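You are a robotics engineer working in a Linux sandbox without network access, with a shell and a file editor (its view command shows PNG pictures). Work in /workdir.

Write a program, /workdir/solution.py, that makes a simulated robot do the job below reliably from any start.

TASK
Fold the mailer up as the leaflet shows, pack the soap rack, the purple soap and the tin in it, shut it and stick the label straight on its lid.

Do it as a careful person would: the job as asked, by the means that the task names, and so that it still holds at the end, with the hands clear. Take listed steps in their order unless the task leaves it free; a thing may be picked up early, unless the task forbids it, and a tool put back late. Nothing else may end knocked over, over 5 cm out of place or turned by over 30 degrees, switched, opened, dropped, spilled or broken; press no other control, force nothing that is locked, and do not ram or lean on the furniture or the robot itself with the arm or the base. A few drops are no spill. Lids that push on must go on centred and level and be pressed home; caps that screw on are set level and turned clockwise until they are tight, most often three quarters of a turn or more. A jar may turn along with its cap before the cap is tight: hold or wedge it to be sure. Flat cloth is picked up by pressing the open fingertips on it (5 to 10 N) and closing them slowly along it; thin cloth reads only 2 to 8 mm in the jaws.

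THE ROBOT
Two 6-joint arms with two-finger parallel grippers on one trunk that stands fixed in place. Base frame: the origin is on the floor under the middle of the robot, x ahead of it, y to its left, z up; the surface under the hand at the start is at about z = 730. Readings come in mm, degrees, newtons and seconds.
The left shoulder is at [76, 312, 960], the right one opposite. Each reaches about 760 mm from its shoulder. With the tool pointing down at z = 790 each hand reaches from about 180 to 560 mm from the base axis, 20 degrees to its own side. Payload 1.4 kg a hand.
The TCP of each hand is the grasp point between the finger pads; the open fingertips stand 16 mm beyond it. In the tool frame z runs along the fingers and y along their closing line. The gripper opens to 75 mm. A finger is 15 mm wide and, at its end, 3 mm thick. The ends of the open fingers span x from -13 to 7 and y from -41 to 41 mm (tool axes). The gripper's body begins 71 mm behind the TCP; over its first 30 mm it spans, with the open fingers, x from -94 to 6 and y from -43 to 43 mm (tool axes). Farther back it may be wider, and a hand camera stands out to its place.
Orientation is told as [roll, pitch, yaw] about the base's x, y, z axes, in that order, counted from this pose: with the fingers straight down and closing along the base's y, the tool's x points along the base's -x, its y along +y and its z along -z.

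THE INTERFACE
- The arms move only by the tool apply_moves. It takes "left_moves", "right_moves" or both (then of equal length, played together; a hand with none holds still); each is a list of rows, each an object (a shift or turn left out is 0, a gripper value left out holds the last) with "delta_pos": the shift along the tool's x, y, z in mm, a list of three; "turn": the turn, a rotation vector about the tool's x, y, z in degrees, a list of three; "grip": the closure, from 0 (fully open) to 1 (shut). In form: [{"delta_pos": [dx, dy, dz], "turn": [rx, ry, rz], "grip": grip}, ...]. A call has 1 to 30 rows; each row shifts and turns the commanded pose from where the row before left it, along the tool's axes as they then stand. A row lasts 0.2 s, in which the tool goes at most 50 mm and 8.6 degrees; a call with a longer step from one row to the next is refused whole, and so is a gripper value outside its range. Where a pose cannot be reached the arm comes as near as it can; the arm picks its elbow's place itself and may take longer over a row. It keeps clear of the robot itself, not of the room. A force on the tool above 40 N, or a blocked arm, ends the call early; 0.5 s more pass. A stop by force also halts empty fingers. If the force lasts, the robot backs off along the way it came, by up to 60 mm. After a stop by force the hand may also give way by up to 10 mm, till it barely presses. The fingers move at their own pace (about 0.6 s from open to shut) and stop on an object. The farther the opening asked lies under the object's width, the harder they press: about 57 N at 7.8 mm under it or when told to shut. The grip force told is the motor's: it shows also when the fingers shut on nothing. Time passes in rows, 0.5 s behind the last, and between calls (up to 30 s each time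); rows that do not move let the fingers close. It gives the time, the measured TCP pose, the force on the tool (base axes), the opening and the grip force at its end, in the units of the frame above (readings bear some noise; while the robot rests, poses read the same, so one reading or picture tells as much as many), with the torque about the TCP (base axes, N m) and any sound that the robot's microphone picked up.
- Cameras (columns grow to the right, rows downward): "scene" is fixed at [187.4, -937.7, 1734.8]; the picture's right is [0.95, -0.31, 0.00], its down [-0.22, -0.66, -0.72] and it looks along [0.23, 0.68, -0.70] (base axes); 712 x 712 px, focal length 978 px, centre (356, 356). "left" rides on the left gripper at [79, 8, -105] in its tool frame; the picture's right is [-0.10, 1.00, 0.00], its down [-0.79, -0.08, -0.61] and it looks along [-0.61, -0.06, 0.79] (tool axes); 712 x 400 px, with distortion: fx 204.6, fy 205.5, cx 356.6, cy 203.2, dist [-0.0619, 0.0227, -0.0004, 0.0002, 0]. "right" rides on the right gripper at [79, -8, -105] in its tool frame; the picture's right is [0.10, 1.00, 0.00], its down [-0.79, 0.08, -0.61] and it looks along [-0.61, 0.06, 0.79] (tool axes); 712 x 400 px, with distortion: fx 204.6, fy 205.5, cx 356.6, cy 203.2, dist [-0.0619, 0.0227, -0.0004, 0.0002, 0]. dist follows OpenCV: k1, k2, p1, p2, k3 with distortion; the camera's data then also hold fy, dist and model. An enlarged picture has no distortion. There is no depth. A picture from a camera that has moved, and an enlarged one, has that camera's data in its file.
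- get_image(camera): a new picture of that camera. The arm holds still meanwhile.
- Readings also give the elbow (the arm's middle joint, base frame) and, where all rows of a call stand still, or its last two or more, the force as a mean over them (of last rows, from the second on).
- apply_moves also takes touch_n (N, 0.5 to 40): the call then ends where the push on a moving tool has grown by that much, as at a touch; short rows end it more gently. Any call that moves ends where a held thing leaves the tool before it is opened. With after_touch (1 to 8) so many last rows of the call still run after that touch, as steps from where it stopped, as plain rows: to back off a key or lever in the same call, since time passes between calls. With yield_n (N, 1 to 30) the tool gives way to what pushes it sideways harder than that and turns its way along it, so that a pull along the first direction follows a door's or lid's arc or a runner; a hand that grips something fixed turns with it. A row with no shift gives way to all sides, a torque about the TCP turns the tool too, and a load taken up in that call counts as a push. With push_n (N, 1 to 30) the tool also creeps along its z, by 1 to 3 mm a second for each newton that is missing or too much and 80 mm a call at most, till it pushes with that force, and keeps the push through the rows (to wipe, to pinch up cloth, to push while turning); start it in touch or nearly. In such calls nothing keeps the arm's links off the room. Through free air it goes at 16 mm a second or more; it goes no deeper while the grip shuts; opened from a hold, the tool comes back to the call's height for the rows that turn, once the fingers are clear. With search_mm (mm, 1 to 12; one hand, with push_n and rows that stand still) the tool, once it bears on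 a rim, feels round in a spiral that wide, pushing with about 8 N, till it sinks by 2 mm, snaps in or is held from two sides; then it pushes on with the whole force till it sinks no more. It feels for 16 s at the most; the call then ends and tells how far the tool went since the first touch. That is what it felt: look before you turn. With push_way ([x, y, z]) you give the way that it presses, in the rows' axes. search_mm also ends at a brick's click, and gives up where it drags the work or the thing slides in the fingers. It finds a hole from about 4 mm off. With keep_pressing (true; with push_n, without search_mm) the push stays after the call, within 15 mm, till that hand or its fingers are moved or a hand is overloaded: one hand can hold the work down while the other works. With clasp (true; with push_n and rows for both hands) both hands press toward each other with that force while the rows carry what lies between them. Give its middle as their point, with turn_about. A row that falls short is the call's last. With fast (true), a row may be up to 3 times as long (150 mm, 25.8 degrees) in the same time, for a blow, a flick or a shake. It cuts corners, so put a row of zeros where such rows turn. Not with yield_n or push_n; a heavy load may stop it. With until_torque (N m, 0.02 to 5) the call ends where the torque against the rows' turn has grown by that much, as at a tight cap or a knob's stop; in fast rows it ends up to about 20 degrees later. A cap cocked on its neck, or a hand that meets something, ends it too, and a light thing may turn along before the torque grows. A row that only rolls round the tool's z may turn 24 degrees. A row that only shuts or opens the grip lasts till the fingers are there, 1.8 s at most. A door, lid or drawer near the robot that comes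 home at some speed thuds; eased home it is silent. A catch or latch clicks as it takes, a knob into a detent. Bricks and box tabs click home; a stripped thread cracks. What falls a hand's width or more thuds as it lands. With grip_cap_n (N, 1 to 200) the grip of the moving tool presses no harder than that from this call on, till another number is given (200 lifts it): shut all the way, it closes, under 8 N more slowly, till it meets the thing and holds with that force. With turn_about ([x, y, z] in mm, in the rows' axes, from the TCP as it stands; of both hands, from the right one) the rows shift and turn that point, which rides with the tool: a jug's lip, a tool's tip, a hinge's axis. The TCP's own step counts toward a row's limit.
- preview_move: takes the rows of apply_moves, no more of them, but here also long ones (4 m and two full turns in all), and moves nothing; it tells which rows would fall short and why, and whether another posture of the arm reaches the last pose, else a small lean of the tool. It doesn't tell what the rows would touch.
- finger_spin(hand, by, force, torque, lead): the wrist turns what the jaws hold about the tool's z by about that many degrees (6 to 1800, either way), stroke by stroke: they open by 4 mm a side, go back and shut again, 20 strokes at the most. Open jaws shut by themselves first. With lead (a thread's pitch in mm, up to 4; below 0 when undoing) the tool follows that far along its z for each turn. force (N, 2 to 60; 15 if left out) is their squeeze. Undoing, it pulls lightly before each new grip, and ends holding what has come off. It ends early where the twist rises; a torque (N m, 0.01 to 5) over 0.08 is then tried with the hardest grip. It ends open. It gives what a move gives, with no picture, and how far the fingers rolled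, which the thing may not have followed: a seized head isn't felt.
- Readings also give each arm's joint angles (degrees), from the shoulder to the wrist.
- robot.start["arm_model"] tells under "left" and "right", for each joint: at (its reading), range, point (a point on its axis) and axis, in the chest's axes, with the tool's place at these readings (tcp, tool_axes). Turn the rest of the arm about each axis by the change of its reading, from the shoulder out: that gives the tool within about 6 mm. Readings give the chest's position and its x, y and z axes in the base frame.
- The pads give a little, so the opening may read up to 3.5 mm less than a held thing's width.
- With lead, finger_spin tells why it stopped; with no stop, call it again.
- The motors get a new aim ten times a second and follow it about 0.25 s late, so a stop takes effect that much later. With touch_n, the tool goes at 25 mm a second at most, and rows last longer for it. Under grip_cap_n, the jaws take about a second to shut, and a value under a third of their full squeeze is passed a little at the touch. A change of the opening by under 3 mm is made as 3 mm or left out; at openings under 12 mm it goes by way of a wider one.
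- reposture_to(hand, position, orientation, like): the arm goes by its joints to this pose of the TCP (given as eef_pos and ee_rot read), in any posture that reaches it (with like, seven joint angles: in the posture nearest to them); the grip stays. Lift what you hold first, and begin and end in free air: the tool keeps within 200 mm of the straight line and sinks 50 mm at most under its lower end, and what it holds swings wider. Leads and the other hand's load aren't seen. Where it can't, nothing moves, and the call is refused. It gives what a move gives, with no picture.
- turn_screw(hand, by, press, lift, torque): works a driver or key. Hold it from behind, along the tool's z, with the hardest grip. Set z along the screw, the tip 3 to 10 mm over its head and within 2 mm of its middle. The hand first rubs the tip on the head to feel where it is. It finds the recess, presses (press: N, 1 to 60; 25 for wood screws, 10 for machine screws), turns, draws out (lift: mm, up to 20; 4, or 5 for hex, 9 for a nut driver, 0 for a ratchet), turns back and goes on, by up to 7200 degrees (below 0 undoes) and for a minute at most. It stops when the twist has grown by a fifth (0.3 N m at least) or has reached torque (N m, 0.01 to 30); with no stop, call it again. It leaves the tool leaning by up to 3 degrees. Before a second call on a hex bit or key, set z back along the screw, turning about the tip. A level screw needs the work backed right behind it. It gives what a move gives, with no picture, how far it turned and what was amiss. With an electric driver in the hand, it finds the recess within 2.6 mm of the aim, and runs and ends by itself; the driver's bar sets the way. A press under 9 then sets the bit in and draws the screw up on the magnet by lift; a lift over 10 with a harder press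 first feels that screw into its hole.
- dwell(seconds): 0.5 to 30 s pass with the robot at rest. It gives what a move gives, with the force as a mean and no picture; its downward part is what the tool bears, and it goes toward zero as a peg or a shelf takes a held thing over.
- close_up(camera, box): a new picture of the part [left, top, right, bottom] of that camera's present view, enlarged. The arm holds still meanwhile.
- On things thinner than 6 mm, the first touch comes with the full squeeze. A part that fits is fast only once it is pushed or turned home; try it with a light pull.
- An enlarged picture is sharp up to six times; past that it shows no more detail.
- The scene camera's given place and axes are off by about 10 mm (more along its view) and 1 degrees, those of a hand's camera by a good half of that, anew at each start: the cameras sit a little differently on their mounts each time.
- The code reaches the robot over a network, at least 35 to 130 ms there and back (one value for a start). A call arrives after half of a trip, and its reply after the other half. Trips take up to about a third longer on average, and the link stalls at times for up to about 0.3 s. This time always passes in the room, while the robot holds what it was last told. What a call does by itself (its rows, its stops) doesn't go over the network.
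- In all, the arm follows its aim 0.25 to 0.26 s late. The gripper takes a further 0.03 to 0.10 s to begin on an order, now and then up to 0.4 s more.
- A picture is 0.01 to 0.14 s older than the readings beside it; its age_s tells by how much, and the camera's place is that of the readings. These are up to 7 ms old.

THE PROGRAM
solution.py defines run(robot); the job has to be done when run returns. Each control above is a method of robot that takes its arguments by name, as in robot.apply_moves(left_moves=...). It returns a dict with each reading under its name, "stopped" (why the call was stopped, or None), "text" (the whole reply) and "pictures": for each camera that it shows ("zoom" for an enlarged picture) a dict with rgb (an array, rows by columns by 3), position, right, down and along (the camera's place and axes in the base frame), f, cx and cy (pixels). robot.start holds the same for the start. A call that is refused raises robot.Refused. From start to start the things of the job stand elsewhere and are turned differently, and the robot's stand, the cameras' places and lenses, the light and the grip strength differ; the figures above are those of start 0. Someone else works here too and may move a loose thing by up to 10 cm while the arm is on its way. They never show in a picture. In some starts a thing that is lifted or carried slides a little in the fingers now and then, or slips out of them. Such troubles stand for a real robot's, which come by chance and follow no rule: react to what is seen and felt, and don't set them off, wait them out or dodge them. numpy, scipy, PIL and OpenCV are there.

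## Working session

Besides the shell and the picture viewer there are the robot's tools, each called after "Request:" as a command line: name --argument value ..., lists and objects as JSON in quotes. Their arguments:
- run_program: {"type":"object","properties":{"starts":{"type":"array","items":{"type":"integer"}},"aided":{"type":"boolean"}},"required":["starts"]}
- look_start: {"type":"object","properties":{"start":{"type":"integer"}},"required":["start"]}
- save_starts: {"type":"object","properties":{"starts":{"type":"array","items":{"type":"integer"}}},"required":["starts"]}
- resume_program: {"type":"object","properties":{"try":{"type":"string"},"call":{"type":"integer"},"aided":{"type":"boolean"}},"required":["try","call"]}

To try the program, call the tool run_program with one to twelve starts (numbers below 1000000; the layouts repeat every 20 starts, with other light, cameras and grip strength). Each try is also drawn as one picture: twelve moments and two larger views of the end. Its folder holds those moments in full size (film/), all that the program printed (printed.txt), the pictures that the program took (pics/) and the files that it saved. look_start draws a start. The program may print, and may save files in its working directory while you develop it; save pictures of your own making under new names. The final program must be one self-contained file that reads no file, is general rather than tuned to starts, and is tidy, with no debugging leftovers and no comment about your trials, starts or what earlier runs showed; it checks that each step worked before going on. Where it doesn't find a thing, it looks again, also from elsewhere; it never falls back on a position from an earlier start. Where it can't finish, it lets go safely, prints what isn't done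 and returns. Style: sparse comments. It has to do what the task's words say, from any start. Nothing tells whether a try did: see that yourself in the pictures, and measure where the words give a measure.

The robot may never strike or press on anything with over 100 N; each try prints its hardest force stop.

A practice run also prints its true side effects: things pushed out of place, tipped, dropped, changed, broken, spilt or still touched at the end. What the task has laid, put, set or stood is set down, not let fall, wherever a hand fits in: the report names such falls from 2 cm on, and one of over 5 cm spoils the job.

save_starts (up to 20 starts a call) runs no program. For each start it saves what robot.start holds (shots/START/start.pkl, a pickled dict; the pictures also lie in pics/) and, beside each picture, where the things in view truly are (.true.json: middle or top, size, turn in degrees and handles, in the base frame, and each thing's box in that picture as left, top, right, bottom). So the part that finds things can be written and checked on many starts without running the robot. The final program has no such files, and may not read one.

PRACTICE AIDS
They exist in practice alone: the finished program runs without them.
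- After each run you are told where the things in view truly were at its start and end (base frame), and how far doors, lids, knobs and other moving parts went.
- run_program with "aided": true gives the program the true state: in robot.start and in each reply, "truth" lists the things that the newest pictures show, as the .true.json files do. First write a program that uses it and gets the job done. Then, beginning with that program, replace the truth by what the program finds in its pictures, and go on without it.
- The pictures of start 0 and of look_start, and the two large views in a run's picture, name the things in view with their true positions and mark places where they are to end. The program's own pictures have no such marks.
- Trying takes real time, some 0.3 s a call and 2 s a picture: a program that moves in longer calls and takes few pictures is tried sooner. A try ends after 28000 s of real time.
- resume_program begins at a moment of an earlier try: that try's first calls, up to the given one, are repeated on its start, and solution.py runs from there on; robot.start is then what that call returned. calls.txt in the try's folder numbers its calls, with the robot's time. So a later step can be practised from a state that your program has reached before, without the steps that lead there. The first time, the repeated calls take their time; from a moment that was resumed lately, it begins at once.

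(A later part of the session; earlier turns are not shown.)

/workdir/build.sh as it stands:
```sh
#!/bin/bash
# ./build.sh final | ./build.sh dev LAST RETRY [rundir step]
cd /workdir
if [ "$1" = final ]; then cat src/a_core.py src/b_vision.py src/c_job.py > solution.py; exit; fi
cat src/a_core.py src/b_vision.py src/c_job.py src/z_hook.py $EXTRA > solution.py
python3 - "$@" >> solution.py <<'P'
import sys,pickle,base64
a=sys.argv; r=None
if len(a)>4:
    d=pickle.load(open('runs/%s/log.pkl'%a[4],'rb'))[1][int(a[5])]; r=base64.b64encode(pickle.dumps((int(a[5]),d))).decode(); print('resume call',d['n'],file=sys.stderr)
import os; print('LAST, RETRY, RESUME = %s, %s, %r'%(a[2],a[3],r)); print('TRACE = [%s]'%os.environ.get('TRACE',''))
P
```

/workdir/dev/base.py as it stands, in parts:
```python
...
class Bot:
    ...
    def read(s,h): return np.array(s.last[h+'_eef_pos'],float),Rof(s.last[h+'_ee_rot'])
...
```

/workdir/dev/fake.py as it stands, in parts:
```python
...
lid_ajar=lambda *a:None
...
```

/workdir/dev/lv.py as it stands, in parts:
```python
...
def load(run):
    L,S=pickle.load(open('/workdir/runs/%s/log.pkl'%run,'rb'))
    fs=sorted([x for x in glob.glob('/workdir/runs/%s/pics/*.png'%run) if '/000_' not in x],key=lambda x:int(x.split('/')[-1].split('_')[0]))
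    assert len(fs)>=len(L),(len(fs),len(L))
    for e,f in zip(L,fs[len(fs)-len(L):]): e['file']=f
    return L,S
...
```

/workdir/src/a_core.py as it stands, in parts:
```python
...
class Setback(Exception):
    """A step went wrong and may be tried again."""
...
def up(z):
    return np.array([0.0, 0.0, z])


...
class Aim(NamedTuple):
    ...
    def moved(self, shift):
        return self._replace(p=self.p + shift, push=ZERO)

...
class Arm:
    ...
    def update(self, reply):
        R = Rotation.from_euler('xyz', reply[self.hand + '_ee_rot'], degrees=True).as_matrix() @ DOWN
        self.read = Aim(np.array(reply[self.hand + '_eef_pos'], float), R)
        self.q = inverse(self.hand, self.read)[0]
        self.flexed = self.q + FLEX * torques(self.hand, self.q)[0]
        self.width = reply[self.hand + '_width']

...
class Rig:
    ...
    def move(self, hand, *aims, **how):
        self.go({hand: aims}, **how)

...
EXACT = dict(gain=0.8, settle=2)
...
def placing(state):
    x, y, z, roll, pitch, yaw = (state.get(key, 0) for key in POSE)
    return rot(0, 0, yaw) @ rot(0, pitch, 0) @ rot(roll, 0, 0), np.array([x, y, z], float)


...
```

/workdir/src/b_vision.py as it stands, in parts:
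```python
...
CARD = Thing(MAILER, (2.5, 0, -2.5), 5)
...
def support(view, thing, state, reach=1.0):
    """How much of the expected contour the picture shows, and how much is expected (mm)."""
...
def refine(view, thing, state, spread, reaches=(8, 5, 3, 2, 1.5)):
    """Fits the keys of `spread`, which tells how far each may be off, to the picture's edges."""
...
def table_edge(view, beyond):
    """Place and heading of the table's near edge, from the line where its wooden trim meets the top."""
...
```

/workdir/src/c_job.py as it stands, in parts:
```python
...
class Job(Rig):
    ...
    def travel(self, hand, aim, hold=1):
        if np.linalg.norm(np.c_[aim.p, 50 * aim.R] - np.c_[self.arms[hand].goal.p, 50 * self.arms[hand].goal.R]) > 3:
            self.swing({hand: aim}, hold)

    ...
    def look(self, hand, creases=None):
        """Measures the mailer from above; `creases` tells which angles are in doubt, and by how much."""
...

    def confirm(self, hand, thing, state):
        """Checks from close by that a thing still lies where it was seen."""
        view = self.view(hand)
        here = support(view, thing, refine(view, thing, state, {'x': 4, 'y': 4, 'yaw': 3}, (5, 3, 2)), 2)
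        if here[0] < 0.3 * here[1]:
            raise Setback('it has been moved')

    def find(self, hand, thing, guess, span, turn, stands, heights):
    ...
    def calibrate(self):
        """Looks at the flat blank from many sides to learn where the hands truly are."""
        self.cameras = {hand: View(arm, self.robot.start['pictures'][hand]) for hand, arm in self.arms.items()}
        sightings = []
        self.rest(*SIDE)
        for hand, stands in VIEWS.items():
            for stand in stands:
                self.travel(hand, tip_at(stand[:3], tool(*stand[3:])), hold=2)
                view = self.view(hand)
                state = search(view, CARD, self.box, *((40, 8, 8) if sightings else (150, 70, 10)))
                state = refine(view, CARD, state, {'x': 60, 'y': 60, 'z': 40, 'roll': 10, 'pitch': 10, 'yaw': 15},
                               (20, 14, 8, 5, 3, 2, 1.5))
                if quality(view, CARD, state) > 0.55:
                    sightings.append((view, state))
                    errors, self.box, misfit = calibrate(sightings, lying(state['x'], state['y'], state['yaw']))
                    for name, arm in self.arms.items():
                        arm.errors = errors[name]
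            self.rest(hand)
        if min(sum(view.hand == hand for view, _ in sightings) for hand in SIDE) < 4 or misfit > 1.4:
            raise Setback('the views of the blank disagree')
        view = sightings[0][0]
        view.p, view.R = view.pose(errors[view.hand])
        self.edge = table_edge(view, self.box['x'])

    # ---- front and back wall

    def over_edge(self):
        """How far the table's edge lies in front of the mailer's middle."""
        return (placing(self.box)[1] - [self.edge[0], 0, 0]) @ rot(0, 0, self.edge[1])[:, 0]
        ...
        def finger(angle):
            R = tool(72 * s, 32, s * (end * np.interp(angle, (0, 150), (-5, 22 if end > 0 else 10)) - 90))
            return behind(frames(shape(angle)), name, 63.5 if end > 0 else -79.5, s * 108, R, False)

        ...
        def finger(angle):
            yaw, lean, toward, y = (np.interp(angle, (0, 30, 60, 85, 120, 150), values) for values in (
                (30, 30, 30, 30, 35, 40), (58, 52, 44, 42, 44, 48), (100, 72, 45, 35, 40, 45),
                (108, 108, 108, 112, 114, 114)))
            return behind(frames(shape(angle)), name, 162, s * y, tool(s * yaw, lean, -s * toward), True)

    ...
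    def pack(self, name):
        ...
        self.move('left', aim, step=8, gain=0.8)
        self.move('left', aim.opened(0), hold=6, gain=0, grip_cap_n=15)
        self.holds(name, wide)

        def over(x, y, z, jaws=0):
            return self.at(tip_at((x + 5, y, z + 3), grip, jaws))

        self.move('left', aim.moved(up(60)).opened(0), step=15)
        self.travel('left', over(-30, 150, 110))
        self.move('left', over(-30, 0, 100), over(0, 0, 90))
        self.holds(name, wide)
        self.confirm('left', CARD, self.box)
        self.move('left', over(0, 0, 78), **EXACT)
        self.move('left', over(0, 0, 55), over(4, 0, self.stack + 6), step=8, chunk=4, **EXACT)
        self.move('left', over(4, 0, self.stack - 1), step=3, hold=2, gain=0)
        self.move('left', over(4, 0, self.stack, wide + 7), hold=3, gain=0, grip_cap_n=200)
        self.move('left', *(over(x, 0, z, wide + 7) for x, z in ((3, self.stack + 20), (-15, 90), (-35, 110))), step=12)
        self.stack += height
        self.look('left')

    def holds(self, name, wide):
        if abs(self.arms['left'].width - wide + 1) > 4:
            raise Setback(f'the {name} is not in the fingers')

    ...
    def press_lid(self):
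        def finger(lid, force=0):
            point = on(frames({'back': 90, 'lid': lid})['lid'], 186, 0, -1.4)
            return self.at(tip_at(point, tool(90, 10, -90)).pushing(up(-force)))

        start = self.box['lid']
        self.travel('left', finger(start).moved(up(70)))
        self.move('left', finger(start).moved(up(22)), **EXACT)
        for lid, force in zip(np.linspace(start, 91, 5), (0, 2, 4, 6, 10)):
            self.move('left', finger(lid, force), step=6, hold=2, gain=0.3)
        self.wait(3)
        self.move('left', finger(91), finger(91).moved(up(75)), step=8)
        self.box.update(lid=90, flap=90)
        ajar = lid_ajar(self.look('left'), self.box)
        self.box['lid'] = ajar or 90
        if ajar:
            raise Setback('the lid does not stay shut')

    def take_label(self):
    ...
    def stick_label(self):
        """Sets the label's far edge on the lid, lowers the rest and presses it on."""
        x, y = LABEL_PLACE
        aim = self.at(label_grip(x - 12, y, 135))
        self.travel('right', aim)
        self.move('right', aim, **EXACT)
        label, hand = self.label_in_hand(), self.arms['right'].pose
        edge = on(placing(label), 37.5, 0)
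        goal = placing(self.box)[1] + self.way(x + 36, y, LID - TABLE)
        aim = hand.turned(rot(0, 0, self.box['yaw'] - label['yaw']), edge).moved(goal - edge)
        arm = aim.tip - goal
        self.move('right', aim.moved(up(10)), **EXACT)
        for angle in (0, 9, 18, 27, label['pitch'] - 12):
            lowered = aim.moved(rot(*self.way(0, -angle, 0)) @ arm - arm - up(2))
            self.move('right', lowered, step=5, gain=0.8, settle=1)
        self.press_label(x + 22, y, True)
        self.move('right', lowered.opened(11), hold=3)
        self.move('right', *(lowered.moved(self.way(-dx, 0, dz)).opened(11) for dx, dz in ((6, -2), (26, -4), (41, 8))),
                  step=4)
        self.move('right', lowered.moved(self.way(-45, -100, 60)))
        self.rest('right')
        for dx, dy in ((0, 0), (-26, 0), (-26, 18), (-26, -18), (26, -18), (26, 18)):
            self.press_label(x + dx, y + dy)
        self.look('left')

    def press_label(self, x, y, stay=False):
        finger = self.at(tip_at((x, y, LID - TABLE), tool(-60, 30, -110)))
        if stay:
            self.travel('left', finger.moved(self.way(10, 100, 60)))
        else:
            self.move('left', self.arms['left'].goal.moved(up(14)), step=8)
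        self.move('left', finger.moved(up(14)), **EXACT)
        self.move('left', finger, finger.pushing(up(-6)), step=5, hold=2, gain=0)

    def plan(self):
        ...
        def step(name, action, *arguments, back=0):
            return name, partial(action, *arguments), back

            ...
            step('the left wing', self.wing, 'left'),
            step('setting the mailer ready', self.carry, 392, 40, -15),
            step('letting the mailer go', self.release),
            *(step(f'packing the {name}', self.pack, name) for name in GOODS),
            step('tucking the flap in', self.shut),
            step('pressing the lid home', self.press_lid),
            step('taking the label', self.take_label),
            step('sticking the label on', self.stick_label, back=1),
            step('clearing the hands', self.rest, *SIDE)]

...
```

```bash
cd /workdir && python3 - <<'E'
import re
p='src/c_job.py'; s=open(p).read()
def rep(a,b,n=1):
    global s
    assert s.count(a)==n,(a,s.count(a)); s=s.replace(a,b)
rep('''    def confirm(self, hand, thing, state):
        """Checks from close by that a thing still lies where it was seen."""
        view = self.view(hand)
        here = support(view, thing, refine(view, thing, state, {'x': 4, 'y': 4, 'yaw': 3}, (5, 3, 2)), 2)
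        if here[0] < 0.3 * here[1]:
            raise Setback('it has been moved')
''','''    def still_there(self, hand, thing, state):
        view = self.view(hand)
        found, expected = support(view, thing, refine(view, thing, state, {'x': 4, 'y': 4, 'yaw': 3}, (5, 3, 2)), 2)
        return found > 0.3 * expected

    def confirm(self, hand, thing, state):
        """Checks from close by that a thing still lies where it was seen."""
        if not self.still_there(hand, thing, state):
            raise Setback('it has been moved')
''')
rep('''        self.edge = table_edge(view, self.box['x'])
''','''        self.edge = table_edge(view, self.box['x'])
        before = placing(self.box)[1]
        self.look('left')
        if np.linalg.norm(placing(self.box)[1] - before) > 12:
            raise Setback('the blank has been moved')
''')
rep('''        self.travel('left', over(-30, 150, 110))
        self.move('left', over(-30, 0, 100), over(0, 0, 90))
        self.holds(name, wide)
        self.confirm('left', CARD, self.box)
''','''        self.travel('left', over(-30, 150, 110))
        self.move('left', over(-30, 0, 100), over(0, 0, 90))
        if not self.still_there('left', CARD, self.box):
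            self.move('left', over(-30, 0, 130))
            self.look('left')
            self.move('left', over(-30, 0, 130), over(0, 0, 90))
        self.holds(name, wide)
''')
rep('''        for dx, dy in ((0, 0), (-26, 0), (-26, 18), (-26, -18), (26, -18), (26, 18)):
            self.press_label(x + dx, y + dy)
        self.look('left')
''','''        for dx, dy in ((0, 0), (26, -18), (26, 18), (-26, 18), (-26, -18), (-28, 0)):
            self.press_label(x + dx, y + dy)
        self.move('left', self.arms['left'].goal.moved(up(60)), step=10)

    def check_lid(self):
        """A touch near its crease can spring the lid."""
        if self.ajar():
            self.press_lid()
''')
rep('''            self.move('left', self.arms['left'].goal.moved(up(14)), step=8)
        self.move('left', finger.moved(up(14)), **EXACT)
''','''            self.move('left', self.arms['left'].goal.moved(up(24)), step=8)
        self.move('left', finger.moved(up(24)), **EXACT)
''')
rep('''        self.box.update(lid=90, flap=90)
        ajar = lid_ajar(self.look('left'), self.box)
        self.box['lid'] = ajar or 90
        if ajar:
            raise Setback('the lid does not stay shut')
''','''        if self.ajar():
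            raise Setback('the lid does not stay shut')

    def ajar(self):
        self.box.update(lid=90, flap=90)
        angle = lid_ajar(self.look('left'), self.box)
        self.box['lid'] = angle or 90
        return angle is not None
''')
rep('''            step('clearing the hands',''','''            step('checking the lid', self.check_lid),
            step('clearing the hands',''')
open(p,'w').write(s)
E
timeout 500 python3 dev/fake.py 1 'range(40)' 1 2>&1 | tail -30; ./build.sh dev 99 1
```

```text
1 hand_over:259 l  n18 m21 b209 z37,76 g322 {} {'BOARD': 9}
1 bend_walls:282 lr  n13 m24 b144 z38,78 g247 {} {'BOARD': 10}
1 side_wall:381 lr  n7 m29 b133 z46,37 g288 {} {'BOARD': 8}
1 side_wall:383 lr  n6 m30 b133 z42,47 g222 {} {'BOARD': 19}
1 flap:439 r J n14 m20 b163 z183,222 g78 {'TF': 11} {}
1 take_front:317 r  n8 m40 b93 z42,69 g20 {} {}
1 take_front:318 r  n1 m43 b103 z42,69 g19 {} {}
1 take_front:324 l  n3 m27 b149 z42,69 g21 {} {}
1 take_front:325 l  n7 m4 b154 z56,83 g36 {} {}
1 wing:473 l  n6 m26 b207 z45,91 g182 {} {'BOARD': 17}
1 pack:504 l  n2 m25 b336 z34,105 g532 {} {'BOARD': 6}
1 pack:506 l  n3 m30 b336 z12,83 g533 {} {'BOARD': 0}
1 pack:507 l  n1 m33 b351 z12,83 g533 {} {'BOARD': 0}
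1 pack:513 l  n4 m23 b351 z27,98 g533 {} {'BOARD': 0}
Traceback (most recent call last):
  File "/workdir/dev/fake.py", line 74, in <module>
    try: step()
         ~~~~^^
  File "<string>", line 516, in pack
  File "<string>", line 152, in still_there
  File "<string>", line 122, in support
  File "<string>", line 85, in __init__
AttributeError: 'types.SimpleNamespace' object has no attribute 'p'
```

```bash
cd /workdir && grep -n "confirm\|ajar" dev/fake.py; sed -i 's/def confirm(s, *\*a): *pass/def still_there(s, *a): return True/' dev/fake.py; grep -n "confirm\|still_there" dev/fake.py; sed -n 40,85p dev/fake.py
```

```text
50:    def confirm(s,*a): pass
65:lid_ajar=lambda *a:None
50:    def still_there(s, *a): return True
            L,R=s.arms['left'],s.arms['right']; g=min(g,old['gap'](L.q,R.q,L.width,R.width)[0])
        f=sys._getframe(1)
        while f.f_code.co_name in ("move","travel","rest","swing"): f=f.f_back
        bad=ob or m<4 or b<5 or g<25 or z2<15 or (by_joints and (cl or z<25))
        if bad or s.verbose>2: print(s.lay,'%s:%d'%(f.f_code.co_name,f.f_lineno),''.join(h[0] for h in P),'J'*by_joints,'n%d m%.0f b%.0f z%.0f,%.0f g%.0f'%(n,m,b,z,z2,g),cl,ob)
    def anchor(s,*a): pass
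    def wait(s,t): s.rows+=t*5
    def view(s,*a,**k): return types.SimpleNamespace(hand=a[0],pose=lambda e:(0,0))
    def pinched(s,*a): pass
    def holds(s,*a): pass
    def still_there(s, *a): return True
    def measure(s,v,state,c): return {'flap':0,'lid':0,'back':0,'left wing':0,'right wing':0,**state,**({'back':88} if state.get('back')==84 else {}),**({'lid':90,'flap':90} if state.get("lid")==75 else {"lid":52,"flap":111} if state.get("lid")==48 else {})},1
    def find(s,hand,thing,guess,span,turn,stands,heights):
        for a in stands[:1]: s.travel(hand,a)
        t=s.T['label' if thing is LABEL else [k for k in GOODS if GOODS[k][0] is thing][0]]
        return {**guess,**lying(*t['centre'][:2],t['yaw']+90*(thing is LABEL) if turn else 0,heights[0])}
    def calibrate(s):
        m=s.T['mailer']; s.box=lying(*m['centre'][:2],m['yaw']+90); s.edge=(273,0); s.rest(*SIDE)
        for hand,stands in VIEWS.items():
            for st in stands: s.travel(hand,tip_at(st[:3],tool(*st[3:])))
            s.rest(hand)
    def side_wall(s,h):
        s.__class__.clicks=property(lambda s:s.rows,lambda s,v:None); super().side_wall(h)
search=refine=lambda v,t,state,*a:state
quality=lambda *a:1
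lid_ajar=lambda *a:None
if __name__=='__main__':
    for n in map(int,sys.argv[3:]):
        J=Fake(n,int(sys.argv[1])); plan=J.plan()
        for i,(name,step,_) in enumerate(plan):
            if i not in eval(sys.argv[2]):
                J.verbose,v=0,J.verbose; o=sys.stdout; sys.stdout=open('/dev/null','w')
                if i<max(eval(sys.argv[2])): step()
                sys.stdout=o; J.verbose=v; continue
            try: step()
            except Setback as e: print(n,name,'SETBACK',e)
        print(n,'time',J.rows*.2)
```

```bash
cd /workdir && sed -n 516p <(cat src/c_job.py) ; timeout 500 python3 dev/fake.py 1 'range(40)' 1 2>&1 | tail -12;  ./build.sh dev 99 1; python3 -c "import ast;ast.parse(open('/workdir/solution.py').read())"
```

```text
        if not self.still_there('left', CARD, self.box):
1 pack:504 l  n2 m62 b165 z34,105 g500 {} {'BOARD': 6}
1 pack:506 l  n3 m61 b165 z12,83 g501 {} {'BOARD': 0}
1 pack:507 l  n1 m61 b165 z12,83 g502 {} {'BOARD': 0}
1 pack:513 l  n4 m62 b165 z27,98 g500 {} {'BOARD': 0}
1 take_label:586 r J n13 m10 b85 z95,152 g534 {} {'FEED': 19}
1 take_label:587 r  n2 m9 b50 z61,112 g534 {} {'FEED': 0}
1 take_label:588 r  n4 m11 b53 z61,112 g534 {} {'FEED': 0}
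1 take_label:589 r  n1 m15 b63 z74,112 g534 {} {'FEED': 0}
1 take_label:590 r  n17 m15 b67 z78,116 g534 {} {'FEED': 2}
1 stick_label:623 r  n13 m26 b32 z77,120 g11 {} {}
1 stick_label:625 r  n5 m29 b36 z103,142 g21 {} {}
1 time 697.8000000000001
```

```bash
cd /workdir && python3 -c "
import numpy as np
P=np.load('dev/poses.npy')
for i,p in enumerate(P): print(i,p[:2].round(),round(np.degrees(p[2])))
"
```

```text
0 [410. -74.] -27
1 [452. -55.] 1
2 [404. -31.] 29
3 [ 408. -107.] -30
4 [380. -53.] 18
5 [433. -77.] 16
6 [396. -96.] 5
7 [374. -87.] 32
8 [418. -85.] 6
9 [428. -51.] -39
10 [ 411. -102.] 32
11 [404. -81.] -2
12 [468. -43.] 3
13 [ 464. -105.] 9
14 [430. -54.] 7
15 [451. -86.] -31
16 [390. -91.] -23
17 [456. -86.] -16
18 [411. -66.] -34
19 [466. -96.] -3
```

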